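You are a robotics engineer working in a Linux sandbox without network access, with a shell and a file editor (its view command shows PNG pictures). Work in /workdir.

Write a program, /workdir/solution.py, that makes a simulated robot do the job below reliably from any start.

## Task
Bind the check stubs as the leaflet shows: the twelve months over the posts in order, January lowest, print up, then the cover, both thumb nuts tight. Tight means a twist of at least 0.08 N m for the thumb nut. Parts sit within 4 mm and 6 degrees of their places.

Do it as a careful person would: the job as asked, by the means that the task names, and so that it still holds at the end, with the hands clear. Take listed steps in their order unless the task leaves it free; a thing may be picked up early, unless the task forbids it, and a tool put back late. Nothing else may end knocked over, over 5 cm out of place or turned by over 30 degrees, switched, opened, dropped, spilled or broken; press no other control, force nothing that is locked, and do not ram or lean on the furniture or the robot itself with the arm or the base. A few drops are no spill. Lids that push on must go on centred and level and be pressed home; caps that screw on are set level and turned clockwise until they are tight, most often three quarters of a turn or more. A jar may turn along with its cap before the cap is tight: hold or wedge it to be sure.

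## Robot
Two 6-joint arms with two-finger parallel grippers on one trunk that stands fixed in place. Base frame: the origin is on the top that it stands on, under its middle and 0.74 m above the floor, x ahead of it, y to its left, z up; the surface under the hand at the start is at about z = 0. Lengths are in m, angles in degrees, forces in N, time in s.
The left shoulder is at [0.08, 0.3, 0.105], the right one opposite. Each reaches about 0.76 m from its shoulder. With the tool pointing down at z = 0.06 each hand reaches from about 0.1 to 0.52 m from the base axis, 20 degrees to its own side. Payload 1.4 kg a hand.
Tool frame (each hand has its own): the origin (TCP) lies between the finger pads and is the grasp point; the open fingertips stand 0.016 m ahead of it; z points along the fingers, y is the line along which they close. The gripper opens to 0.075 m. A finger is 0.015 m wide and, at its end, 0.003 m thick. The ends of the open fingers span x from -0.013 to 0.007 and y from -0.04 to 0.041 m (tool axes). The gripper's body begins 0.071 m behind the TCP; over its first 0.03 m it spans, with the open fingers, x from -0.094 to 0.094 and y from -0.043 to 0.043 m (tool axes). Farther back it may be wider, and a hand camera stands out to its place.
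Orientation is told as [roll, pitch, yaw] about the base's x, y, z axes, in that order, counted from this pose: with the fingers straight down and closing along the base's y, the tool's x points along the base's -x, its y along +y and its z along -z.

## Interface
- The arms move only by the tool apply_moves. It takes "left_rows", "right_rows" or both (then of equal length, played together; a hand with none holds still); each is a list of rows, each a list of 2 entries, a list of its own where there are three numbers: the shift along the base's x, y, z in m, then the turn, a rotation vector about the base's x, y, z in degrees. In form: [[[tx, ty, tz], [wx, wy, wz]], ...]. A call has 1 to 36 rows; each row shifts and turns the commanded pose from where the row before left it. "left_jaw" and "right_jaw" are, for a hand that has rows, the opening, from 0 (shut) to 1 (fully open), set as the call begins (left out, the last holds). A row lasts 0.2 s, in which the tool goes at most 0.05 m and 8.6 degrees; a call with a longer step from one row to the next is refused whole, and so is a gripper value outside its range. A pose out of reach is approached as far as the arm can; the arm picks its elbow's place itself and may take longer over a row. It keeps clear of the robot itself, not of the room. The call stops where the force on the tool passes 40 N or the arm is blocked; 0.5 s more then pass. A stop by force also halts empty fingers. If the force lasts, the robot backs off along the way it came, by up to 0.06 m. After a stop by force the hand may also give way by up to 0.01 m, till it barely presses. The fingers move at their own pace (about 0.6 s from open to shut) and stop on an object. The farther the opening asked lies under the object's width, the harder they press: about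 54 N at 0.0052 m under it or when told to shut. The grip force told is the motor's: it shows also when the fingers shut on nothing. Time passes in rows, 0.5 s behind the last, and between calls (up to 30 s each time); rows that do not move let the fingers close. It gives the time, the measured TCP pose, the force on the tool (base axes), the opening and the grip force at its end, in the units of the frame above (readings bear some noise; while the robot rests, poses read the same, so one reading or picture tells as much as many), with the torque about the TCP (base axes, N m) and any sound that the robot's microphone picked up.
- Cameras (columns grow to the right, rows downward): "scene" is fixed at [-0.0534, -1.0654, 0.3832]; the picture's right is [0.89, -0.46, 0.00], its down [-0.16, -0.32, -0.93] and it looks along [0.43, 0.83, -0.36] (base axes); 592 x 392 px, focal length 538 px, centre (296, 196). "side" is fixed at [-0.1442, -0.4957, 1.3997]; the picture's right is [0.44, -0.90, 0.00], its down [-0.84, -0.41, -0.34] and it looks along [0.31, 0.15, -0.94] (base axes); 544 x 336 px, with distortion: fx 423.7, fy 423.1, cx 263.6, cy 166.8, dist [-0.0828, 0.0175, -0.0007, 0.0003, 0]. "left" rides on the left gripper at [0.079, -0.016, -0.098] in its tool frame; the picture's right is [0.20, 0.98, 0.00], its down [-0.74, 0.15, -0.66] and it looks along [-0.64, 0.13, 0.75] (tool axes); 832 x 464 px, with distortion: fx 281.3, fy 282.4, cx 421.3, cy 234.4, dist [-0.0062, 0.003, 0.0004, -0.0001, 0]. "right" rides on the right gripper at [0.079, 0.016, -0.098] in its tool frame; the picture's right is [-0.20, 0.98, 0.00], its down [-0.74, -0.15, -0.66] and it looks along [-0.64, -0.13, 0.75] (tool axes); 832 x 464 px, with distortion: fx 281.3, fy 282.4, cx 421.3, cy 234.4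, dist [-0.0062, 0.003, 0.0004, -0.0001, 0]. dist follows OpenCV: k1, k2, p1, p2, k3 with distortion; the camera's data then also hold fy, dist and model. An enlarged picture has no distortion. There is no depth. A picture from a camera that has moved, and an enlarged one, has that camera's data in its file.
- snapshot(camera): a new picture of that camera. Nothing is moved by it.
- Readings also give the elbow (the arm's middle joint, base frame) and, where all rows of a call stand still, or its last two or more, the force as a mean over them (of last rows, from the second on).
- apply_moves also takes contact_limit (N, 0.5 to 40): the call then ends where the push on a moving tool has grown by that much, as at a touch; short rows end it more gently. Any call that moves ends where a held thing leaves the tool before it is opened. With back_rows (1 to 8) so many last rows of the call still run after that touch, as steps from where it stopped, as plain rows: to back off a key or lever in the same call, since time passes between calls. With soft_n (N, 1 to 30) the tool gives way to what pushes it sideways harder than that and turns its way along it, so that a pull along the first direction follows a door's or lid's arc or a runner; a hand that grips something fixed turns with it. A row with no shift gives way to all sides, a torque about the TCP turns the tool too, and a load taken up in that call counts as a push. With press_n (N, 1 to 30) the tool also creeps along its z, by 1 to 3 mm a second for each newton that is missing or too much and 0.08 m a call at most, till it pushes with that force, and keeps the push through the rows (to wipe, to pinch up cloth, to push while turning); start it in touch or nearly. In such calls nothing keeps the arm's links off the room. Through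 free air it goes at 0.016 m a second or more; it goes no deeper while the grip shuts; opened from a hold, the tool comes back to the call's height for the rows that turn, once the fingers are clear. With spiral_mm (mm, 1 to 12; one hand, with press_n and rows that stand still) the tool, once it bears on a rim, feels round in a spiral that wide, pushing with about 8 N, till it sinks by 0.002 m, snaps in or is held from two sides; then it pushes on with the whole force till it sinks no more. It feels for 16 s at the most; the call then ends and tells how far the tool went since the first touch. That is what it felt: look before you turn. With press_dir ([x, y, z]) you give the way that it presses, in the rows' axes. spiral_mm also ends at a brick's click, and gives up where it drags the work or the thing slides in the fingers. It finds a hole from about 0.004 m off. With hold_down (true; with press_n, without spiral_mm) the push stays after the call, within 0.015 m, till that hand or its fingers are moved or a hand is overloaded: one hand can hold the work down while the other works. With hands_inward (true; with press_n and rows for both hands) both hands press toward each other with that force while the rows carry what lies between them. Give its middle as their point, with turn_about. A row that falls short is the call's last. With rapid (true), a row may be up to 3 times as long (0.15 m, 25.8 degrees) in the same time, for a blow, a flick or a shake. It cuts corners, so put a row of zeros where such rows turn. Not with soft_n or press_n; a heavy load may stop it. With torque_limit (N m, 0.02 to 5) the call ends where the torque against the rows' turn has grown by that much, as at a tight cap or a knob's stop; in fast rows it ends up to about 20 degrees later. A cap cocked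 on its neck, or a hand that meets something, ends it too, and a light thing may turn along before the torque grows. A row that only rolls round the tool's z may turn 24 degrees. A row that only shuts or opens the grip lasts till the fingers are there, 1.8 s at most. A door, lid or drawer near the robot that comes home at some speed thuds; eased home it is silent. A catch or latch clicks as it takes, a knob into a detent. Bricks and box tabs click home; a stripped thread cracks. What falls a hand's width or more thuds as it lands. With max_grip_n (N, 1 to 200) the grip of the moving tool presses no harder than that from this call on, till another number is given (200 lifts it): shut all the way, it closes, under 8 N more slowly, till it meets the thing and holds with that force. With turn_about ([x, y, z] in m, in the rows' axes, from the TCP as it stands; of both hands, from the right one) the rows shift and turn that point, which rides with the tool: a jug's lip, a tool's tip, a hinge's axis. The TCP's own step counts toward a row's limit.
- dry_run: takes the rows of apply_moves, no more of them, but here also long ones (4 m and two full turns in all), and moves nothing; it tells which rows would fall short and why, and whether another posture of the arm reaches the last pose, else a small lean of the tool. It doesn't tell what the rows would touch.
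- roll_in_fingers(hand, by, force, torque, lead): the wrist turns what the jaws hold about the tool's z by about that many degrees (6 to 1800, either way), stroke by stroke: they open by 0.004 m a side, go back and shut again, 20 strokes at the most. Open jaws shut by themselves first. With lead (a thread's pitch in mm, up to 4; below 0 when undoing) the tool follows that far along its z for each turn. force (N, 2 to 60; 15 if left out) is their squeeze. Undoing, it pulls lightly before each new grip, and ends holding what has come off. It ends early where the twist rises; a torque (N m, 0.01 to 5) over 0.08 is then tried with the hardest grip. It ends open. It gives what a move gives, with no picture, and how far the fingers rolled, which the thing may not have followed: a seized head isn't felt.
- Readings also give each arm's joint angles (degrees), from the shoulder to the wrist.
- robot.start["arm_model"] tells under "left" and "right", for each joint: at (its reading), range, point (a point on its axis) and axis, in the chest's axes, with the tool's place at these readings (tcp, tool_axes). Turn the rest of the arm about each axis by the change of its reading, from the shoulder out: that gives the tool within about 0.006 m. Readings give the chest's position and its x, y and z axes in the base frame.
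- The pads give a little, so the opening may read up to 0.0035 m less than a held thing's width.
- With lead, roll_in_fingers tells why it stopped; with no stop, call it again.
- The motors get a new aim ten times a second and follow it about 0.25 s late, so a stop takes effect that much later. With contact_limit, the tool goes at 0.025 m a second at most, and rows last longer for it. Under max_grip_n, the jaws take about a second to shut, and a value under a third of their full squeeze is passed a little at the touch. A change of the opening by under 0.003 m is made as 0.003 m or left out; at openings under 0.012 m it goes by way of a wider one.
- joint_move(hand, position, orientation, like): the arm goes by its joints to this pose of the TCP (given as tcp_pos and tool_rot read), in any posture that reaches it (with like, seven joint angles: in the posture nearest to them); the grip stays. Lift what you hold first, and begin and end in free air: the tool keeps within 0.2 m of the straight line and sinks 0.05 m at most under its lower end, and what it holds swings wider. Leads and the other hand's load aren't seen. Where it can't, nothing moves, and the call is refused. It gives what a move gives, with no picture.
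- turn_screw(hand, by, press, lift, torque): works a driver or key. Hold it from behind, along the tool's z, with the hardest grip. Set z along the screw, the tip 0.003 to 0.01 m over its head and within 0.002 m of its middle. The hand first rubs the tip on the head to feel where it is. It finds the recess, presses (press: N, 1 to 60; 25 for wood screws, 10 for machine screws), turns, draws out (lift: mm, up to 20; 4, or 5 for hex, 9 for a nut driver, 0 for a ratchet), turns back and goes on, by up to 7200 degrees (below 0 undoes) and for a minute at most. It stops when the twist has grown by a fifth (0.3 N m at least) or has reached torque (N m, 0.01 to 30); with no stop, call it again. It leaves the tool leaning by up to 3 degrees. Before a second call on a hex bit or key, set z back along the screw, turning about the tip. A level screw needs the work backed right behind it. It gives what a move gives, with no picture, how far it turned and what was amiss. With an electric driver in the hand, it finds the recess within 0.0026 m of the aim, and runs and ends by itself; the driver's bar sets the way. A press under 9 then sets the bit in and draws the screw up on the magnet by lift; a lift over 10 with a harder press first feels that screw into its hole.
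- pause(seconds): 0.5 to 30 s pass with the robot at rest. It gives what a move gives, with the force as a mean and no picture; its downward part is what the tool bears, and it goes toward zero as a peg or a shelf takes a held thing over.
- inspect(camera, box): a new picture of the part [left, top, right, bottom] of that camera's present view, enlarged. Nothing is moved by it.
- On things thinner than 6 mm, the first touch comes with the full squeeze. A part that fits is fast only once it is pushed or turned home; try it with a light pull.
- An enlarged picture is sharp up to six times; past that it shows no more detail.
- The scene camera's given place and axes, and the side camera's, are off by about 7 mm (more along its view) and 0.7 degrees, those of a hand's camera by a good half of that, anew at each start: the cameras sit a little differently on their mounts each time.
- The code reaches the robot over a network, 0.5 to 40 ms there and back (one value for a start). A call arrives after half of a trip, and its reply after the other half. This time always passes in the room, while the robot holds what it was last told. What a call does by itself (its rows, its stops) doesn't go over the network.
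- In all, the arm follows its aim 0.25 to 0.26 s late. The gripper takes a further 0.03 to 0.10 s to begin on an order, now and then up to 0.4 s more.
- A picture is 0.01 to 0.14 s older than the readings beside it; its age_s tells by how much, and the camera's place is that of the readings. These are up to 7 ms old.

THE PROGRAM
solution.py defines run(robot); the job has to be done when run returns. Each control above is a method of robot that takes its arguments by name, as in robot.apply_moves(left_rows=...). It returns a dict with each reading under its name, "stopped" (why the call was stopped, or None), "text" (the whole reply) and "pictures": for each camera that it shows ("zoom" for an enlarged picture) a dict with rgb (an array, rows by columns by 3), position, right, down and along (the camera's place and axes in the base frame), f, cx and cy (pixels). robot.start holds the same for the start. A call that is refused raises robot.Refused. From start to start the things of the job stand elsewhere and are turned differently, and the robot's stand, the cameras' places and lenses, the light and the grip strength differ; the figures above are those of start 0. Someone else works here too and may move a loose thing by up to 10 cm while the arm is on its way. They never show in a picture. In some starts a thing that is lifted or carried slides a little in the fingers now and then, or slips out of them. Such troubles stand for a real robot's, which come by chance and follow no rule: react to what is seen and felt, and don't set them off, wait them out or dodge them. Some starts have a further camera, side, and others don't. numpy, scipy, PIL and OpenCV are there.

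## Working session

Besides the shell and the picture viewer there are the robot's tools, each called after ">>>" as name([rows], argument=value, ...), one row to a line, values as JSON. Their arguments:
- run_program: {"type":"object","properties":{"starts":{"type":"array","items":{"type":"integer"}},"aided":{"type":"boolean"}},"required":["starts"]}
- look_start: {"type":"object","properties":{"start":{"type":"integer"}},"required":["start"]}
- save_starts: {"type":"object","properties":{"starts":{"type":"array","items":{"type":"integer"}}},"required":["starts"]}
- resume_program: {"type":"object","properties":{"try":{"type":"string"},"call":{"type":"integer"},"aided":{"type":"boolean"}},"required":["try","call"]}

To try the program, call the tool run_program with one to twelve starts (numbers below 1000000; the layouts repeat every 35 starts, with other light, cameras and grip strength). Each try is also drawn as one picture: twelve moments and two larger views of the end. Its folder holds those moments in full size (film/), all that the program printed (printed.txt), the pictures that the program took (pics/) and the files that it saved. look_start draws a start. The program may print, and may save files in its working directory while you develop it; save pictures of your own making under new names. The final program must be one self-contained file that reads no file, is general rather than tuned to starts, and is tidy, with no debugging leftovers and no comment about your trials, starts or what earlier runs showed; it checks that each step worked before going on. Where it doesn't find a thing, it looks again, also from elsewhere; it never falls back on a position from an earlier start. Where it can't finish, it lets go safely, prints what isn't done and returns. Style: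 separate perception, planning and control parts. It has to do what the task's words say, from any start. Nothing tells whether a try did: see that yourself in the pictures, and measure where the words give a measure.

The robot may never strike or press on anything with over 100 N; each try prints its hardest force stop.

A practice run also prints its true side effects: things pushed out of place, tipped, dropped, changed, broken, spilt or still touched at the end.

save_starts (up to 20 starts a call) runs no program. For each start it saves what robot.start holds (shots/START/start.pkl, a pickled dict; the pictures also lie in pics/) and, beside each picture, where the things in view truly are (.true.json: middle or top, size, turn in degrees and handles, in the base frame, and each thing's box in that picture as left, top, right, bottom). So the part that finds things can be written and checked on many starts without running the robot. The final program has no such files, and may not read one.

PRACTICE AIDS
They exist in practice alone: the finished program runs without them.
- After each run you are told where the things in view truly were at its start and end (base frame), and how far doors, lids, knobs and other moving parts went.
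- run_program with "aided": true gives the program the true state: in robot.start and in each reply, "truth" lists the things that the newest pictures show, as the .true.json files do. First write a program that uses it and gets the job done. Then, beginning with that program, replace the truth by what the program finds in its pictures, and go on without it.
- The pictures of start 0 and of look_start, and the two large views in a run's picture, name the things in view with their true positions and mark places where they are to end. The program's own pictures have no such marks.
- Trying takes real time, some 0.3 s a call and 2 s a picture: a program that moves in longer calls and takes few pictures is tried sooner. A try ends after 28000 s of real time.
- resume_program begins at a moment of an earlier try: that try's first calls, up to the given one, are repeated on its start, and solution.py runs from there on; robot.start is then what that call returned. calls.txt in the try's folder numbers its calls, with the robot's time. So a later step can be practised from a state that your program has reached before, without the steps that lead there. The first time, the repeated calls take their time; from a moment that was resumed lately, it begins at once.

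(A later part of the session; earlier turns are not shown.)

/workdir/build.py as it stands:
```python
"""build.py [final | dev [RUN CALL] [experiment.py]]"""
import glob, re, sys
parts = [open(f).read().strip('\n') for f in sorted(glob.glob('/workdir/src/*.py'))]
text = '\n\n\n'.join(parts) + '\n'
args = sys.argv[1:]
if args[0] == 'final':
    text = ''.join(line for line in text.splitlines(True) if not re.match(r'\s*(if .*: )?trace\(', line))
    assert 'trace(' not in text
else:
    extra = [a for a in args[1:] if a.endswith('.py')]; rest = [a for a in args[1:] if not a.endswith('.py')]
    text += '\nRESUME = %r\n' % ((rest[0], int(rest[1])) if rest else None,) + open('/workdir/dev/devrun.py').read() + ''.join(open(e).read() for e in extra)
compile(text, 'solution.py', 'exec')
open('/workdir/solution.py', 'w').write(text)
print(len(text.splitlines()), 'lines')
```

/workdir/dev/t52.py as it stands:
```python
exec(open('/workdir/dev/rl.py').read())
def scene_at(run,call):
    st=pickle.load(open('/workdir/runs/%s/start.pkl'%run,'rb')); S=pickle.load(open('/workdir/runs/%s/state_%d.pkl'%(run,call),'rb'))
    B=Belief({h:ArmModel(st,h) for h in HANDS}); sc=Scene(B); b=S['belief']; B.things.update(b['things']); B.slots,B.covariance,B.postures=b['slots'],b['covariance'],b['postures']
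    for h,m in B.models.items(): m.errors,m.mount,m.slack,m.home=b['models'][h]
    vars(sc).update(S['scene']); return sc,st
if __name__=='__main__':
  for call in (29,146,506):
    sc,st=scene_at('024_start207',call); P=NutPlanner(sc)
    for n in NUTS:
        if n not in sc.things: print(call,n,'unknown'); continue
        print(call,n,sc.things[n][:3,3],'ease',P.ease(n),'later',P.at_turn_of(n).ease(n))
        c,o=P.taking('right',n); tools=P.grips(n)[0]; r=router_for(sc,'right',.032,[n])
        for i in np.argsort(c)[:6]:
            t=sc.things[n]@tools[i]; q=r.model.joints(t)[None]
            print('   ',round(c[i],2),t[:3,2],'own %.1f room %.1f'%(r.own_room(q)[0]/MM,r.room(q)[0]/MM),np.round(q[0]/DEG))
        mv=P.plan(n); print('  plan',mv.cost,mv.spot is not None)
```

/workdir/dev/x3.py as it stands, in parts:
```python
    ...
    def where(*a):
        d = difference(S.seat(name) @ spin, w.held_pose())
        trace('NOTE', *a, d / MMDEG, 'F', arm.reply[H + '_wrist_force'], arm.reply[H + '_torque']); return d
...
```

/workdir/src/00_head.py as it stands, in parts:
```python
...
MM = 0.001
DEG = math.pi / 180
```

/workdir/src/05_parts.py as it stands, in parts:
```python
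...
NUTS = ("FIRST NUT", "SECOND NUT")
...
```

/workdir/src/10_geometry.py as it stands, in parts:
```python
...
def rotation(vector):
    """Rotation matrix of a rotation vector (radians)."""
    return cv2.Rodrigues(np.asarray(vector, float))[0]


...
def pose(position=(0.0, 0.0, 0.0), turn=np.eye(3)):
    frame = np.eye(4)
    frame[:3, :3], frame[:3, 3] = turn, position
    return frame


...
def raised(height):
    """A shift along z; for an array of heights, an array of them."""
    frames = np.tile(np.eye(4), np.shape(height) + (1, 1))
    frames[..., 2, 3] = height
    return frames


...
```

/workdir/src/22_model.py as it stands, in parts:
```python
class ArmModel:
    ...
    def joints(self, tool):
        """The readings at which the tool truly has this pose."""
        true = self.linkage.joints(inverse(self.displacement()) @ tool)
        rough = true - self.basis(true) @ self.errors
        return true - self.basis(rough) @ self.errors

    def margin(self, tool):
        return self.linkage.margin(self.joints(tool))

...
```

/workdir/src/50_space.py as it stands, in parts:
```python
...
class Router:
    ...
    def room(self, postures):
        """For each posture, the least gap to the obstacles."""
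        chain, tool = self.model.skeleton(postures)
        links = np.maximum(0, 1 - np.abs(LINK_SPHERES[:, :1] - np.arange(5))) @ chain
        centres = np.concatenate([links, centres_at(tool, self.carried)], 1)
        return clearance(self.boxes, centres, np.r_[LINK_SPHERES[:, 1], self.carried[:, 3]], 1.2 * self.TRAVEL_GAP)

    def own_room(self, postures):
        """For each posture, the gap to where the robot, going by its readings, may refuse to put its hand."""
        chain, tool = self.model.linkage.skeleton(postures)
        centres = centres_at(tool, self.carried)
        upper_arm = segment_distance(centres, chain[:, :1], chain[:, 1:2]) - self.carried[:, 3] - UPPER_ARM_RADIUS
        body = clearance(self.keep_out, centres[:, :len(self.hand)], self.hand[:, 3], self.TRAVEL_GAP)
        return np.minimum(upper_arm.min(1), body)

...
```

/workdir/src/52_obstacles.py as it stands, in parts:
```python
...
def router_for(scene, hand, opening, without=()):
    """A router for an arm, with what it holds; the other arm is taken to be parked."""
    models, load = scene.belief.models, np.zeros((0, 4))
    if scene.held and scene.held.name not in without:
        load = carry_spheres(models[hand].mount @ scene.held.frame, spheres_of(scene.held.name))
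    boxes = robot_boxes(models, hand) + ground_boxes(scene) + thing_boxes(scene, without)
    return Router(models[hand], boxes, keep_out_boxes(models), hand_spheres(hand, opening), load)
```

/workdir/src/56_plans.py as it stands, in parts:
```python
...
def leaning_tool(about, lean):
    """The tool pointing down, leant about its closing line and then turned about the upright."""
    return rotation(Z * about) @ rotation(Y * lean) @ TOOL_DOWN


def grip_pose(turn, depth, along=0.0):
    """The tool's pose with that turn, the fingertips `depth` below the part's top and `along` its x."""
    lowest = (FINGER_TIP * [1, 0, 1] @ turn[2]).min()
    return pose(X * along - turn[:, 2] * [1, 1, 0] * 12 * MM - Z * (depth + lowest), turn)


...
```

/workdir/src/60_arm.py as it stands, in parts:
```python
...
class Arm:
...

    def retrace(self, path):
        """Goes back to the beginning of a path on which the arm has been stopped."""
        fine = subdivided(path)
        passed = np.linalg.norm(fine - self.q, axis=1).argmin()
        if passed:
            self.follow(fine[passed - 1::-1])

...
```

```bash
cd /workdir; sed -i 's/retrace(/turn_back(/' src/60_arm.py src/62_worker.py; python3 build.py final; cat > dev/t64.py <<'F'
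__name__='x'
exec(open('/workdir/dev/t52.py').read())
for call in (29,168,284,343,398):
    sc,st=scene_at('030_start262',call); n=NUTS[0]; f=sc.things[n]
    r=router_for(sc,'left',.028,[n]); r.TRAVEL_GAP=.04
    cand=[(ab,le,si) for ab in range(0,360,5) for le in range(-45,61,5) for si in (-15,0,15)]
    T=np.array([pose(f[:3,3])@pose(turn=rotation(Z*ab*DEG))@pose(-Z*.004,rotation(X*si*DEG))@raised(.004)@grip_pose(leaning_tool(0,le*DEG),6*MM,-8*MM*math.sin(le*DEG)) for ab,le,si in cand])
    q=r.model.joints(T); ok=r.model.linkage.margin(q)>3*DEG; idx=np.flatnonzero(ok); room=r.room(q[ok])
    own=np.min([r.own_room(r.model.joints(raised(h)@T[ok])) for h in (0,.015,.03,.045)],0); room2=r.room(r.model.joints(raised(.045)@T[ok]))
    for label,test in (('<=30',lambda c:abs(c[1])<=30 and c[2]==0),('any',lambda c:c[2]==0),('side',lambda c:c[2]!=0)):
        sel=np.array([test(cand[i]) for i in idx])&(room>.0007)&(room2>.003); k=np.where(sel,own,-1).argmax()
        print(call,len(sc.stack),label,cand[idx[k]],'own %.1f room %.1f %.1f'%(own[k]/MM,room[k]/MM,room2[k]/MM),np.round(q[idx[k]]/DEG),'n(own>8)',(sel&(own>.008)).sum())
F
python3 dev/t64.py; cat dev/t45.py | head -50
```

```text
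2903 lines
29 0 <=30 (25, 10, 0) own 7.7 room 1.3 27.3 [ -3. -19. 147.  61.   3. -29.] n(own>8) 0
29 0 any (25, 10, 0) own 7.7 room 1.3 27.3 [ -3. -19. 147.  61.   3. -29.] n(own>8) 0
29 0 side (15, 0, 15) own 14.3 room 1.2 31.0 [-28. -17. 145.  63. -12. -45.] n(own>8) 2
168 4 <=30 (25, 10, 0) own 8.3 room 1.3 27.2 [ -4. -19. 147.  61.   3. -29.] n(own>8) 1
168 4 any (25, 10, 0) own 8.3 room 1.3 27.2 [ -4. -19. 147.  61.   3. -29.] n(own>8) 1
168 4 side (15, 0, 15) own 14.5 room 1.3 30.9 [-28. -18. 145.  63. -13. -45.] n(own>8) 2
284 8 <=30 (30, 15, 0) own 6.9 room 1.1 16.1 [  1. -14. 146.  62.   5. -30.] n(own>8) 0
284 8 any (30, 15, 0) own 6.9 room 1.1 16.1 [  1. -14. 146.  62.   5. -30.] n(own>8) 0
284 8 side (10, -5, 15) own 9.2 room 1.5 22.1 [-34. -22. 147.  62. -16. -45.] n(own>8) 1
343 10 <=30 (30, 15, 0) own 6.7 room 1.1 7.7 [  1. -14. 146.  62.   5. -29.] n(own>8) 0
343 10 any (30, 15, 0) own 6.7 room 1.1 7.7 [  1. -14. 146.  62.   5. -29.] n(own>8) 0
343 10 side (5, -5, 15) own 1.5 room 2.4 11.0 [-35. -23. 147.  62. -16. -42.] n(own>8) 0
398 12 <=30 (30, 15, 0) own 6.9 room 1.1 8.2 [  1. -14. 146.  62.   5. -29.] n(own>8) 0
398 12 any (30, 15, 0) own 6.9 room 1.1 8.2 [  1. -14. 146.  62.   5. -29.] n(own>8) 0
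398 12 side (5, -5, 15) own 1.7 room 2.4 5.8 [-36. -23. 147.  62. -16. -42.] n(own>8) 0
from t39 import *
from scipy.optimize import least_squares
D,why=data(); M=D[0]['M']; L=M['left'].linkage
E=[(d['path']*([1]*6 if d['hand']=='left' else [-1,1,1,1,-1,-1]),d['k'],d['why'],.065) for d in D]
for path,text,op in pickle.load(open('/workdir/runs/021_start120/probe.pkl','rb'))['out']:
    m=re.search(r'\(row (\d+): ([^;]*)',text); E.append((path,int(m[1]) if m else None,m and m[2],op))
B=[];F=[]
for path,k,w,op in E:
    n=k or len(path); F+=[(q,op) for q in path[max(8,n-4):n:3]]
    if k and 'body' in w and norm(np.diff(L.forward(path[k-1:k+1])[:,:3,3],axis=0))<.02: B.append((path[k-1:k+1].mean(0),op))
def prep(B):
    Q=np.array([b[0] for b in B]); C,T=L.skeleton(Q); HS=np.array([hand_spheres('left',b[1]) for b in B])
    return C,HS[...,:3]@np.swapaxes(T[:,:3,:3],1,2)+T[:,None,:3,3],T,Q,np.array([b[1] for b in B])
PB,PF=prep(B),prep(F); R0=hand_spheres('left',0)[:,3]; n=len(FINGER_SPHERES)*2
if __name__=='__main__':
    print(len(B),len(F),collections.Counter(e[2] for e in E))
    low=PB[2][:,2,3]<.06
    for op in (.026,.065):
        w=low&(PB[4]==op); R=Router(M['left'],[],keep_out_boxes(M),hand_spheres('left',op),np.zeros((0,4))); g=R.own_gaps(PB[3][w])/2/MM
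        print(op,w.sum(),np.percentile(g,[0,1,5,25,50,75,95,99,100]).round())
        P=PB[1][w]; G=np.stack([b.distance(P)-R0 for b in keep_out_boxes(M)]+[segment_distance(P,PB[0][w][:,:1],PB[0][w][:,1:2])-R0-UPPER_ARM_RADIUS],1)
        b,j=np.unravel_index(G.reshape(len(G),-1).argmin(1),G.shape[1:]); part=np.where(j<n,(j%(n//2))//9,np.where(j<n+16,10,np.where(j<n+19,11,12)))
        for k in sorted(set(zip(b,part))): u=(b==k[0])&(part==k[1]); print('  ',int(k[0]),int(k[1]),u.sum(),np.percentile(g[u],[0,10,50,90,100]).round())
```

```bash
cd /workdir && ls && wc -l solution.py src/*.py && ls runs 2>/dev/null | tail
```

```text
bak
build.py
dev
pics
runs
shots
solution.py
src
start0
  2903 solution.py
    21 src/00_head.py
    46 src/05_parts.py
    95 src/10_geometry.py
    91 src/20_kinematics.py
    70 src/22_model.py
    85 src/30_view.py
   177 src/32_edges.py
    73 src/33_plan_view.py
    64 src/34_leaves.py
    35 src/35_file.py
   122 src/35_nuts.py
    54 src/36_print.py
    49 src/37_table.py
    58 src/38_fingers.py
   118 src/40_belief.py
   295 src/42_scene.py
   175 src/50_space.py
    74 src/52_obstacles.py
    52 src/54_viewpoints.py
   182 src/56_plans.py
    72 src/57_leaf_plans.py
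    63 src/58_nut_plans.py
   125 src/60_arm.py
   240 src/62_worker.py
    37 src/63_courier.py
   112 src/64_binder.py
   188 src/66_fastener.py
    91 src/80_job.py
  5767 total
029_start269
029_start272
029_start274
029_start275
029_start276
029_start278
030_start245
030_start262
031_start245
032_start262
```

```bash
cd /workdir && cat src/58_nut_plans.py src/66_fastener.py src/80_job.py
```

```text
@dataclass
class Stroke:
    """A clockwise turn of a nut on its post: the tool's first pose in the frame of the seat, and the angle."""
    cost: float
    hand: str
    tool: np.ndarray
    angle: float


class NutPlanner(Planner):
    SPIN = 15 * DEG
    OVERHEAD = THREAD_LENGTH + 14 * MM
    SPINS = np.array([flat_pose(0, 0, 0, -angle) for angle in np.arange(0, 2 * math.pi - 1e-6, SPIN)])
    SCREWING_LEANS = np.arange(-35, 21, 5) * DEG
    SHALLOW_LEANS = np.arange(-30, 31, 5) * DEG
    OTHER_LEANS = np.array([30, 50, 60, 90, 145, 155, -50, -60, -90, -145, -155]) * DEG

    def __init__(self, scene):
        super().__init__(scene)
        self.screwing = np.array([grip_pose(leaning_tool(0, lean), NUT_SIZE[2] - 3 * MM)
                                  for lean in self.SCREWING_LEANS])
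        others = [grip_pose(leaning_tool(0, lean), 6 * MM, -8 * MM * math.sin(lean)) for lean in self.SHALLOW_LEANS]
        others += [NUT_MIDDLE @ pose(turn=leaning_tool(0, lean)) @ raised(-12 * MM) for lean in self.OTHER_LEANS]
        self.tools = (self.SPINS @ np.concatenate([self.screwing, others])[:, None]).reshape(-1, 4, 4)
        self.dislikes = np.r_[np.abs(self.SCREWING_LEANS + 10 * DEG) / (30 * DEG), np.ones(len(others))]

    def grips(self, name):
        """Grips across a nut's knurl, from all sides; only the deep ones from above are fit for screwing."""
        return self.tools, np.repeat(self.dislikes, len(self.SPINS))

    def delivery(self, hand, name):
        costs = [stroke.cost for stroke in self.strokes(hand, name, self.screwing)]
        return np.repeat(costs + [np.inf] * (len(self.dislikes) - len(costs)), len(self.SPINS))

    def strokes(self, hand, name, tools):
        """For each tool pose in the nut's frame, the best stroke with it."""
        router = router_for(self.scene, hand, NUT_SIZE[1] + 2 * self.SIDE_ROOMS[0], [name])
        spun = self.SPINS[:, None] @ tools
        strain = sum(router.strain(self.scene.seat(name) @ raised(height) @ spun, 0.0) / 2
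                     for height in (NUT_HOME, self.OVERHEAD))
        lengths = (12, 10, 8, 6, 4, 2)
        costs = np.array([sum(np.roll(strain, -k, 0) for k in range(steps + 1)) / (steps + 1) + 6 / steps - 0.5
                          for steps in lengths])
        best = zip(*np.unravel_index(costs.reshape(-1, len(tools)).argmin(0), costs.shape[:2]), itertools.count())
        return [Stroke(costs[length, first, index], hand, spun[first, index], lengths[length] * self.SPIN)
                for length, first, index in best]

    def best_stroke(self, name):
        """The best stroke of either hand for a nut that sits on its post."""
        options = [(stroke.cost + dislike, stroke) for hand in HANDS
                   for stroke, dislike in zip(self.strokes(hand, name, self.screwing), self.dislikes)]
        return min(options, key=lambda option: option[0])[1]

    def spots(self, name, count=400):
        """A nut may also be let go on its rim: it then falls upright or, if tipped farther, onto its side."""
        spots, tips = [], itertools.cycle((0, 0, 0, 25, 110))
        for spot, tip, spin in zip(super().spots(name, count), tips, itertools.cycle(self.SPINS)):
            frame = NUT_MIDDLE @ pose(turn=rotation(X * tip * DEG)) @ spin @ inverse(NUT_MIDDLE)
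            spots.append(raised((nut_height(frame) - NUT_SIZE[2]) / 2) @ spot @ frame)
        return np.array(spots).reshape(-1, 4, 4)

    def rest(self, name, spot):
        return fallen_flat(spot)
class Fastener(Courier):
    """Sets the nuts on the posts and screws them tight."""
    ROOM = 6 * MM
    TWIST = 0.16
    UNSIGHTED = np.r_[np.full(3, 1.2 * MM), np.full(3, 0.05 * DEG)]
    TURNED = np.r_[np.full(3, 0.6 * MM), 0.5 * DEG, 0.5 * DEG, 0.0]

    def __init__(self, worker):
        super().__init__(worker, NutPlanner(worker.scene))

    # ---- finding

    def examine(self, spots):
        """Looks closely at these spots until no nut is missing."""
        for spot in spots:
            missing = [name for name in NUTS if name not in self.scene.things]
            if not missing:
                return
            for _ in self.worker.look_around(spot, 25 * MM, 3):
                self.worker.look(discover=True)
                if self.scene.discover_nut(self.worker.picture(spot, Worker.CLOSE_UP), missing[0], spot):
                    break

    def search(self, name):
        """Looks for a nut: on its post if it was there last, then round where it was, then all over the table."""
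        if name in self.scene.last_seen and self.scene.post_through(self.scene.last_seen[name]):
            self.examine([nut_middle(self.scene.seat(name) @ raised(NUT_ON))])
        for postures in (self.worker.look_back(name, 3), self.worker.sweep(7)):
            if name not in self.scene.things:
                looks = [self.worker.look(discover=True)[0] for _ in postures]
                self.examine(self.scene.nut_spots(looks) if looks else [])
        if name not in self.scene.things:
            raise Setback(f"{name} was not found")

    def confirm(self, name, widely=False):
        """Makes sure that a nut lies where it is thought to."""
        if widely:
            self.worker.look(discover=True)
        was = self.scene.things[name]
        self.scene.belief.loosen([name], self.TURNED)
        look = self.worker.close_up(was)
        if self.scene.follow(look, name):
            return
        if not self.scene.discover_nut(look, name, nut_middle(was)):
            self.scene.lose(name)
        raise Setback(f"{name} is not where it was")

    # ---- setting a nut on its post

    def stroke_as_held(self, name):
        (stroke,) = self.planner.strokes(self.worker.arm.hand, name, self.worker.tool_for(np.eye(4))[None])
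        if np.isinf(stroke.cost):
            raise Setback(f"{name} cannot be set on its post as it is held")
        return stroke

    def deliver(self, name):
        worker, arm = self.worker, self.worker.arm
        for _ in range(3):
            stroke = self.stroke_as_held(name)
            spin, angle = stroke.tool @ inverse(worker.tool_for(np.eye(4))), min(stroke.angle, 90 * DEG)
            self.sight_tip(name, spin, angle)
            overhead = arm.tool[2, 3]
            try:
                if self.sink(name, spin):
                    arm.swing(self.axis(worker.held_pose()), angle)
                    self.scene.put_on_post(*worker.let_go(self.ROOM))
                    return
            finally:
                self.scene.jostle(2)
                arm.rise(overhead)
        raise Setback(f"{name} did not go onto its post")

    def carrying(self, name, spin, height, angle=0.0):
        """The tool's pose that holds the nut that high over its seat, and turned by that angle."""
        return self.worker.tool_for(self.scene.seat(name) @ flat_pose(0, 0, height, -angle) @ spin)

    def sight_tip(self, name, spin, angle):
        """Holds the nut over its post, and measures the post's tip from two sides."""
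        worker, scene, tip = self.worker, self.scene, TIPS[name]
        scene.belief.forget(tip)
        for turned in (angle, 0.0):
            worker.travel(worker.arm.model.joints(self.carrying(name, spin, NutPlanner.OVERHEAD, turned)))
            self.sight_file()
            if tip not in scene.things:
                scene.belief.attach(tip, FILE, scene.tip_of_post(name), self.UNSIGHTED)
            look = worker.picture(scene.things[tip][:3, 3], 40 * MM)
            look.view.hide(corners_of(name, scene.held.frame))
            scene.follow(look, tip)

    def offset(self, name):
        """How far the middle of the held nut's underside is from where it is to end."""
        return carry(self.worker.held_pose(), -Z * NUT_SIZE[2]) - carry(self.scene.seat(name), -Z * NUT_SIZE[2])

    def centre(self, name, spin, aside):
        """Brings the nut just over the tip of its post, or that far aside."""
        height = THREAD_LENGTH + 2 * MM
        for _ in range(8):
            if norm((self.offset(name) - aside - Z * height) * [1, 1, 0.35]) > 0.55 * MM:
                self.worker.arm.line(pose(aside) @ self.carrying(name, spin, height))

    def sink(self, name, spin):
        """Lowers the nut onto the tip, aiming off for where it went before; tells whether it has sunk to the thread."""
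        worker, arm, aside = self.worker, self.worker.arm, np.zeros(3)
        arm.line(self.carrying(name, spin, THREAD_LENGTH + 4 * MM))
        for _ in range(3):
            arm.rise(self.carrying(name, spin, THREAD_LENGTH + 4 * MM)[2, 3])
            worker.look()
            self.centre(name, spin, aside)
            trace("centred", self.offset(name) / MM, aside / MM)
            arm.press(5)
            worker.check_hold()
            self.scene.jostle()
            worker.look()
            off = self.offset(name)
            trace("pressed", off / MM, lean_of(worker.held_pose()) / DEG)
            if norm(off[:2]) > 4 * MM or lean_of(worker.held_pose()) > 8 * DEG:
                return False
            if off[2] < (NUT_ON + THREAD_LENGTH) / 2:
                return True
            aside -= off * [0.5, 0.5, 0]
        return False

    # ---- screwing

    def axis(self, frame):
        """An upright frame in a nut's top, turned as the file is."""
        return pose(frame[:3, 3], self.scene.things[FILE][:3, :3])

    def watch(self, name):
        """Measures a nut on its post anew, and then the cover; gives the gap between the two."""
        for times in (1, 4):
            self.scene.jostle(times)
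            self.scene.belief.loosen([name], times * self.TURNED)
            if self.scene.follow(self.worker.close_up(self.scene.things[name]), name):
                self.sight_file()
                return self.scene.nut_gap(self.scene.things[name])
        self.sight_file()
        self.scene.lose(name)
        raise Setback(f"{name} is not seen on its post")

    def screw(self, name):
        """Turns a nut stroke by stroke until it is down and has twice in a row withstood the twist."""
        def first_pose(height=0.0):
            return raised(height) @ self.axis(self.scene.things[name]) @ stroke.tool

        stroke = self.planner.best_stroke(name)
        if np.isinf(stroke.cost):
            raise Setback(f"no way found to turn {name}")
        trace("stroke", stroke.hand, stroke.tool[:3, 2], stroke.angle / DEG, stroke.cost)
        arm = self.worker.use(stroke.hand)
        arm.set_jaws(NUT_SIZE[0] + 2 * self.ROOM)
        self.worker.travel(arm.model.joints(first_pose(NutPlanner.OVERHEAD - NUT_ON)))
        overhead, gap = arm.tool[2, 3], self.watch(name)
        try:
            self.worker.lower_to(first_pose())
            withstood, unwatched = 0, 0.0
            for _ in range(math.ceil((NUT_TURNS + 2) * 2 * math.pi / stroke.angle)):
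                arm.settle(first_pose(), 1.2 * MM, 3)
                starting = not unwatched and gap > NUT_ON - 0.7 * MM
                angle, stiff = self.turn(name, stroke.angle, 2.0 * starting)
                withstood, unwatched = stiff * (withstood + 1), unwatched + angle
                if withstood > 1 or unwatched > 1.9 * math.pi:
                    gap, unwatched = self.watch(name), 0.0
                    trace("screwing", angle / DEG, withstood, gap / MM, yaw_of(self.scene.things[COVER]) / DEG)
                    if withstood > 1 and gap < (NUT_ON + NUT_HOME) / 2:
                        return self.scene.tight.append(name)
                if withstood > 3:
                    raise Setback(f"{name} is stuck on its thread")
            raise Setback(f"{name} has not come tight")
        finally:
            arm.rise(overhead)

    def turn(self, name, angle, press):
        """One stroke, and back with open fingers; gives the angle turned and whether the twist ended it."""
        arm, axis = self.worker.arm, self.axis(self.scene.things[name])
        start = arm.tool
        arm.set_jaws(0, Worker.NUT_SQUEEZE)
        try:
            if abs(arm.opening - NUT_SIZE[0] + 1 * MM) > 3 * MM:
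                raise Setback(f"the fingers have missed {name}")
            arm.swing(axis, angle, torque_limit=self.TWIST, **pressing(press))
            stiff = "torque" in (arm.reply["stopped"] or "")
        finally:
            arm.set_jaws(NUT_SIZE[0] + 2 * self.ROOM)
        arm.rise(start[2, 3])
        turned = angle / 2 - wrap(yaw_of(arm.tool @ inverse(start)) + angle / 2)
        arm.swing(axis, -turned)
        return turned, stiff
class Job:
    """The steps of the leaflet in their order, each tried again after a setback."""
    SETBACKS, STEPS = 16, 40

    def __init__(self, robot):
        self.worker = Worker(robot)
        self.scene = self.worker.scene
        self.binder, self.fastener = Binder(self.worker), Fastener(self.worker)

    def courier(self, name):
        return self.fastener if name in NUTS else self.binder

    def undone(self):
        return [name for name in LEAVES + NUTS if name not in self.scene.stack + self.scene.tight]

    def do(self):
        if self.scene.mat is None:
            self.take_stock()
        for name in self.undone():
            self.see_through(name)

    def take_stock(self):
        looks = self.worker.survey()
        with contextlib.suppress(Setback):
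            self.fastener.examine(self.scene.nut_spots(looks))

    def see_through(self, name):
        setbacks = []
        for _ in range(self.STEPS):
            trace("CHECKPOINT", self)
            try:
                self.step(name)
            except Exception as setback:
                trace("SETBACK", setback, "" if isinstance(setback, Setback) else traceback.format_exc())
                setbacks.append(setback)
                if len(setbacks) == self.SETBACKS:
                    raise
            if name not in self.undone():
                return
        raise Setback(f"no headway is made with {name}")

    def step(self, name):
        """Does the next thing that brings a part nearer to its place."""
        scene = self.scene
        if FILE not in scene.things:
            self.worker.search_file()
        elif scene.held:
            self.courier(scene.held.name).put_aside(scene.held.name)
        elif name not in scene.things:
            self.courier(name).search(name)
        elif name in scene.on_posts:
            self.fastener.screw(name)
        else:
            part, move = self.next_move(name)
            self.courier(part).carry_out(part, move)

    def next_move(self, name):
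        """The part to move next, and how: one that would get walled in, the wanted one, or one that is in its way."""
        for part in self.scene.loose_parts():
            move = part != name and self.courier(part).planner.precaution(part)
            if move:
                return part, move
        move = self.courier(name).planner.plan(name)
        if move.grip:
            return name, move
        for part in self.courier(name).planner.hindrances(name):
            move = self.courier(part).planner.detour(part)
            if move.grip:
                return part, move
        self.scene.lose(name)
        raise Setback(f"no grip found for {name}")

    def stand_clear(self):
        """Lets go of what is held, on a free spot if there is one, and parks the arm."""
            if self.scene.held:
                self.courier(self.scene.held.name).put_aside(self.scene.held.name)
        for _ in range(3):
            with contextlib.suppress(Setback):
                if self.scene.held:
                    self.worker.lay_down()
                return self.worker.park()


def run(robot):
    job = Job(robot)
    try:
        job.do()
    except Exception as setback:
        print(f"Giving up: {setback}. Not done: {', '.join(job.undone()).lower()}.")
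    job.stand_clear()
```

```bash
cd /workdir && cat src/56_plans.py src/22_model.py
```

```text
APPROACH = 45 * MM
HOVER, ENTRY = 8 * MM, 9 * MM


@dataclass
class Grip:
    """How a hand is to take a part: the tool's pose in the part's frame, and the opening to come with."""
    hand: str
    tool: np.ndarray
    opening: float


@dataclass
class Move:
    """A grip, and the pose to let the part go at; without a pose it goes to the file. A slid part is not lifted."""
    cost: float = math.inf
    grip: Grip = None
    spot: np.ndarray = None
    slid: bool = False


def leaning_tool(about, lean):
    """The tool pointing down, leant about its closing line and then turned about the upright."""
    return rotation(Z * about) @ rotation(Y * lean) @ TOOL_DOWN


def grip_pose(turn, depth, along=0.0):
    """The tool's pose with that turn, the fingertips `depth` below the part's top and `along` its x."""
    lowest = (FINGER_TIP * [1, 0, 1] @ turn[2]).min()
    return pose(X * along - turn[:, 2] * [1, 1, 0] * 12 * MM - Z * (depth + lowest), turn)


def varied_best(costs, tools, count=6):
    """Indices of a few cheap tool poses that differ from each other."""
    costs, chosen = costs.copy(), []
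    while len(chosen) < count and np.isfinite(costs.min()):
        chosen.append(costs.argmin())
        costs[np.linalg.norm(tools - tools[chosen[-1]], axis=(1, 2)) < 0.3] = np.inf
    return np.array(chosen, int)


class Planner:
    """Chooses how to take a part so that it can be brought to the file, at once or after setting it down.

    A planner for a kind of part adds `grips` (tool poses and how much each is disliked) and their `delivery` costs.
    """
    SIDE_ROOMS = (6.5 * MM, 3.5 * MM)
    DETOUR, DEAD_END = 3.0, 50.0
    REACH_OF_STACK, BERTH = 0.3, 4 * MM

    def __init__(self, scene):
        self.scene = scene
        self.failed, self.reserved = [], []

    def picking(self, hand, name, frames, tools):
        """For a part at each of the frames and each tool pose: the cost of taking it so, and the opening."""
        tools = frames[:, None] @ tools
        costs, openings = np.full(tools.shape[:2], np.inf), np.zeros(tools.shape[:2])
        for rank, room in enumerate(self.SIDE_ROOMS):
            opening, wanted = size_of(name)[1] + 2 * room, np.isinf(costs)
            router = router_for(self.scene, hand, opening, [name])
            router.boxes += self.reserved
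            costs[wanted], openings[wanted] = router.strain(tools[wanted]) + 0.7 * rank, opening
            wanted &= np.isfinite(costs)
            costs[wanted] += router.strain(raised(APPROACH) @ tools[wanted], 3 * MM) / 2
        return costs, openings

    def taking(self, hand, name):
        """The cost of each grip where the part lies, and the openings."""
        frame, (tools, dislikes) = self.scene.things[name], self.grips(name)
        (costs,), (openings,) = self.picking(hand, name, frame[None], tools)
        return costs + dislikes + self.distrust(hand, frame @ tools), openings

    def distrust(self, hand, tools):
        """What tool poses cost for being like those of grips that have failed."""
        return sum(1.5 * np.exp(-np.linalg.norm((tools - tool) * [1, 1, 1, 8], axis=(1, 2)) / 0.4)
                   for failed_hand, tool in self.failed if failed_hand == hand)

    def ease(self, name):
        return min(self.taking(hand, name)[0].min() for hand in HANDS)

    def without(self, names):
        """A planner for the table without these parts."""
        planner = copy.copy(self)
        planner.scene = copy.copy(self.scene)
        planner.scene.things = {name: frame for name, frame in self.scene.things.items() if name not in names}
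        return planner

    def at_turn_of(self, name):
        """A planner for the time when all the leaves before this part are on the posts; it gives them a berth."""
        stack = list(itertools.takewhile(lambda leaf: leaf != name, LEAVES))
        later = self.without(set(stack) - set(self.scene.stack))
        later.scene.stack = stack
        later.reserved = [replace(box, rounding=box.rounding + self.BERTH) for box in file_boxes(later.scene)]
        return later

    def direct(self, name):
        """The best way to take a part straight to the file."""
        tools, best = self.grips(name)[0], Move()
        for hand in HANDS:
            costs, openings = self.taking(hand, name)
            costs += self.delivery(hand, name)
            if costs.min() < best.cost:
                best = Move(costs.min(), Grip(hand, tools[costs.argmin()], openings[costs.argmin()]))
        return best

    def detour(self, name):
        """The best way to take a part now to a place from which it can go to the file when its turn comes."""
        tools, best = self.grips(name)[0], Move()
        spots = self.spots(name)
        onward = self.at_turn_of(name).onward(name, spots)
        for hand in HANDS:
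            costs, openings = self.taking(hand, name)
            chosen = varied_best(costs, tools)
            totals = self.picking(hand, name, spots, tools[chosen])[0] + costs[chosen] + onward[:, None] + self.DETOUR
            if totals.min(initial=np.inf) < best.cost:
                spot, index = np.unravel_index(totals.argmin(), totals.shape)
                best = Move(totals.min(), Grip(hand, tools[chosen[index]], openings[chosen[index]]), spots[spot])
        return best

    def onward(self, name, spots):
        """The cost of getting a part that is let go at each of these poses to the file."""
        rests = np.array([self.rest(name, spot) for spot in spots]).reshape(-1, 4, 4)
        (tools, dislikes), onward = self.grips(name), self.DEAD_END + 10 * (1 - rests[:, 2, 2])
        for hand in HANDS:
            costs = self.delivery(hand, name) + dislikes
            chosen = varied_best(costs, tools)
            totals = self.picking(hand, name, rests, tools[chosen])[0] + costs[chosen]
            onward = np.minimum(onward, totals.min(1, initial=np.inf))
        return onward + np.linalg.norm(spots[:, :2, 3] - self.scene.things[FILE][:2, 3], axis=1)

    def plan(self, name):
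        direct = self.direct(name)
        return direct if direct.cost < self.DETOUR + 1 else min(direct, self.detour(name), key=lambda move: move.cost)

    def precaution(self, name):
        """A move that takes a part away while it can be, if the growing stack would wall it in; else None."""
        if math.dist(self.scene.things[name][:2, 3], self.scene.things[FILE][:2, 3]) > self.REACH_OF_STACK:
            return None
        later = self.at_turn_of(name).ease(name)
        if later > self.DETOUR and self.ease(name) < later - 0.5:
            move = self.detour(name)
            return move if move.cost < self.DEAD_END else None
        return None

    def hindrances(self, name):
        """The loose parts that keep the fingers from this one, the worst first."""
        apart = {other: math.dist(self.scene.things[other][:3, 3], self.scene.things[name][:3, 3])
                 for other in self.scene.loose_parts() if other != name}
        near = [other for other in apart if apart[other] < COVER_SIZE[0] + 10 * MM]
        if np.isinf(self.without(near).ease(name)):
            return []
        return sorted(near, key=lambda other: (self.without([other]).ease(name), apart[other]))

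    def way_out(self, hand, name, tool):
        """The best pose to set a part down at that is held with this tool pose, and from how high it has to drop."""
        spots = self.spots(name)
        onward = self.at_turn_of(name).onward(name, spots)
        for drop in (0.0, 5 * MM, 12 * MM):
            costs = self.picking(hand, name, raised(drop) @ spots, tool[None])[0][:, 0] + onward
            if np.isfinite(costs.min(initial=np.inf)):
                return spots[costs.argmin()], drop
        return None, None

    def spots(self, name, count=400):
        """Level poses for a part, on the mat or before it, with room around."""
        scene, reach = self.scene, MAT_SIZE[:2] / 2 - 30 * MM
        drawn = np.random.default_rng(2).uniform([-reach[0] - 0.12, -reach[1], -math.pi], [*reach, math.pi], (4000, 3))
        spots = np.array([scene.mat @ flat_pose(x, y, size_of(name)[2], yaw) for x, y, yaw in drawn])
        spheres = spheres_of(name)
        boxes = thing_boxes(scene, [name]) + robot_boxes(scene.belief.models, None)
        gaps = clearance(boxes, centres_at(spots, spheres), spheres[:, 3])
        free = []
        for spot in spots[(gaps > 12 * MM) & (spots[:, 0, 3] > 0.1)]:
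            ground = scene.ground_under(name, spot)
            if ground is not None and len(free) < count:
                free.append(raised(ground - MAT_TOP) @ spot)
        return np.array(free).reshape(-1, 4, 4)

    def rest(self, name, spot):
        """Where a part that is let go at a pose comes to lie."""
        return spot
class ArmModel:
    """A linkage with its errors, so that it relates joint readings to the tool's true pose.

    The errors are: joint offsets, joint drift, flex under gravity, the turret's backlash, a nudge of the foot.
    It also keeps the postures in which the robot refused to go on, so as not to meet itself.
    """
    OFFSETS, DRIFT, FLEX, BACKLASH, FOOT = slice(0, 6), slice(6, 12), slice(12, 16), 16, slice(17, 23)
    TYPICAL = np.r_[np.zeros(12), np.array([0.1, 0.15, 0.6, 0.9, -0.1]) * DEG, np.zeros(6)]
    DRIFT_SPREAD = np.array([0.12, 0.08, 0.1, 0.15, 0.15, 0.25]) * DEG
    SPREAD = np.r_[np.full(6, 2 * DEG), DRIFT_SPREAD, np.array([0.1, 0.1, 0.4, 0.4, 0.07]) * DEG,
                   np.full(3, 10 * MM), np.array([0.3, 0.8, 0.01]) * DEG]
    WEIGHTS = np.array([12.7, 9.8, 8.3, 5.9])

    def __init__(self, start, hand):
        self.linkage = Linkage(start, hand)
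        self.home = self.linkage.joints(read_pose(start, hand))
        self.errors = self.TYPICAL.copy()
        self.mount = camera_mount(hand)
        self.slack = 0.0
        self.refused = []

    def gravity(self, q):
        """Torques of the arm's own weight on the three pitch joints and the side joint."""
        chain, tool = self.linkage.skeleton(q)
        hand = tool[..., :3, 3] + tool[..., :3, :3] @ np.array([-0.04, 0.0, -0.09])
        centres = np.stack([(chain[..., 0, :] + chain[..., 1, :]) / 2, (chain[..., 1, :] + chain[..., 2, :]) / 2,
                            chain[..., 3, :], hand], -2)
        turret = turns(2, q[..., 0])
        centres, chain = centres @ turret, chain @ turret
        torques = [(centres[..., j:, 0] - chain[..., j:j + 1, 0]) @ self.WEIGHTS[j:] for j in range(3)]
        aside = centres[..., 3, 1] - chain[..., 3, 1]
        torques.append(-aside * self.WEIGHTS[3] * np.cos(q[..., 1:4].sum(-1)))
        return np.stack(torques, -1)

    def basis(self, q):
        """How the true joint angles depend on the errors."""
        basis = np.zeros(q.shape + (len(self.errors),))
        basis[..., self.OFFSETS] = basis[..., self.DRIFT] = np.eye(6)
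        basis[..., 1:5, self.FLEX] = self.gravity(q)[..., None] * np.eye(4)
        basis[..., 0, self.BACKLASH] = self.slack
        return basis

    def foot(self):
        return nudge(pose(self.linkage.foot), self.errors[self.FOOT])

    def displacement(self):
        return self.foot() @ pose(-self.linkage.foot)

    def skeleton(self, q):
        chain, tool = self.linkage.skeleton(q + self.basis(q) @ self.errors)
        return carry(self.displacement(), chain), self.displacement() @ tool

    def forward(self, q):
        return self.skeleton(q)[1]

    def joints(self, tool):
        """The readings at which the tool truly has this pose."""
        true = self.linkage.joints(inverse(self.displacement()) @ tool)
        rough = true - self.basis(true) @ self.errors
        return true - self.basis(rough) @ self.errors

    def margin(self, tool):
        return self.linkage.margin(self.joints(tool))

    def camera_slopes(self, q):
        """The camera's pose, and how it is nudged by the errors and by a nudge of its mount."""
        camera, *varied = self.forward(q + np.vstack([np.zeros(6), 1e-5 * np.eye(6)])) @ self.mount
        slopes = np.array([difference(camera, other) for other in varied]).T / 1e-5 @ self.basis(q)
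        slopes[:, self.FOOT] = adjoint(inverse(self.foot()) @ camera)
        return camera, np.hstack([slopes, np.eye(6)])
```

```bash
cd /workdir && python3 dev/lint.py; python3 build.py final; grep -n "trace\|truth\|pickle\|open(" solution.py | head; awk 'length>120' solution.py | wc -l; wc -l solution.py; cp solution.py bak/final_033.py; python3 -c "
import importlib.util,sys
s=importlib.util.spec_from_file_location('solution','/workdir/solution.py');m=importlib.util.module_from_spec(s);sys.modules['solution']=m;s.loader.exec_module(m);print('ok')"
```

```text
unused local yaw search
unused local aside cylinder_sides
unused local along knurl_outline
unused local spread fit_knurl
unused local spread find_nut
unused local ink month_scores
unused local beside observe
unused local lens count_shown
unused local boxes slide_spots
unused local wanted paced
unused local lean sight_posts
unused local hover sight_posts
unused local heights sight_posts
unused globals ['run']
stored only set()
2903 lines
0
2903 solution.py
ok
```

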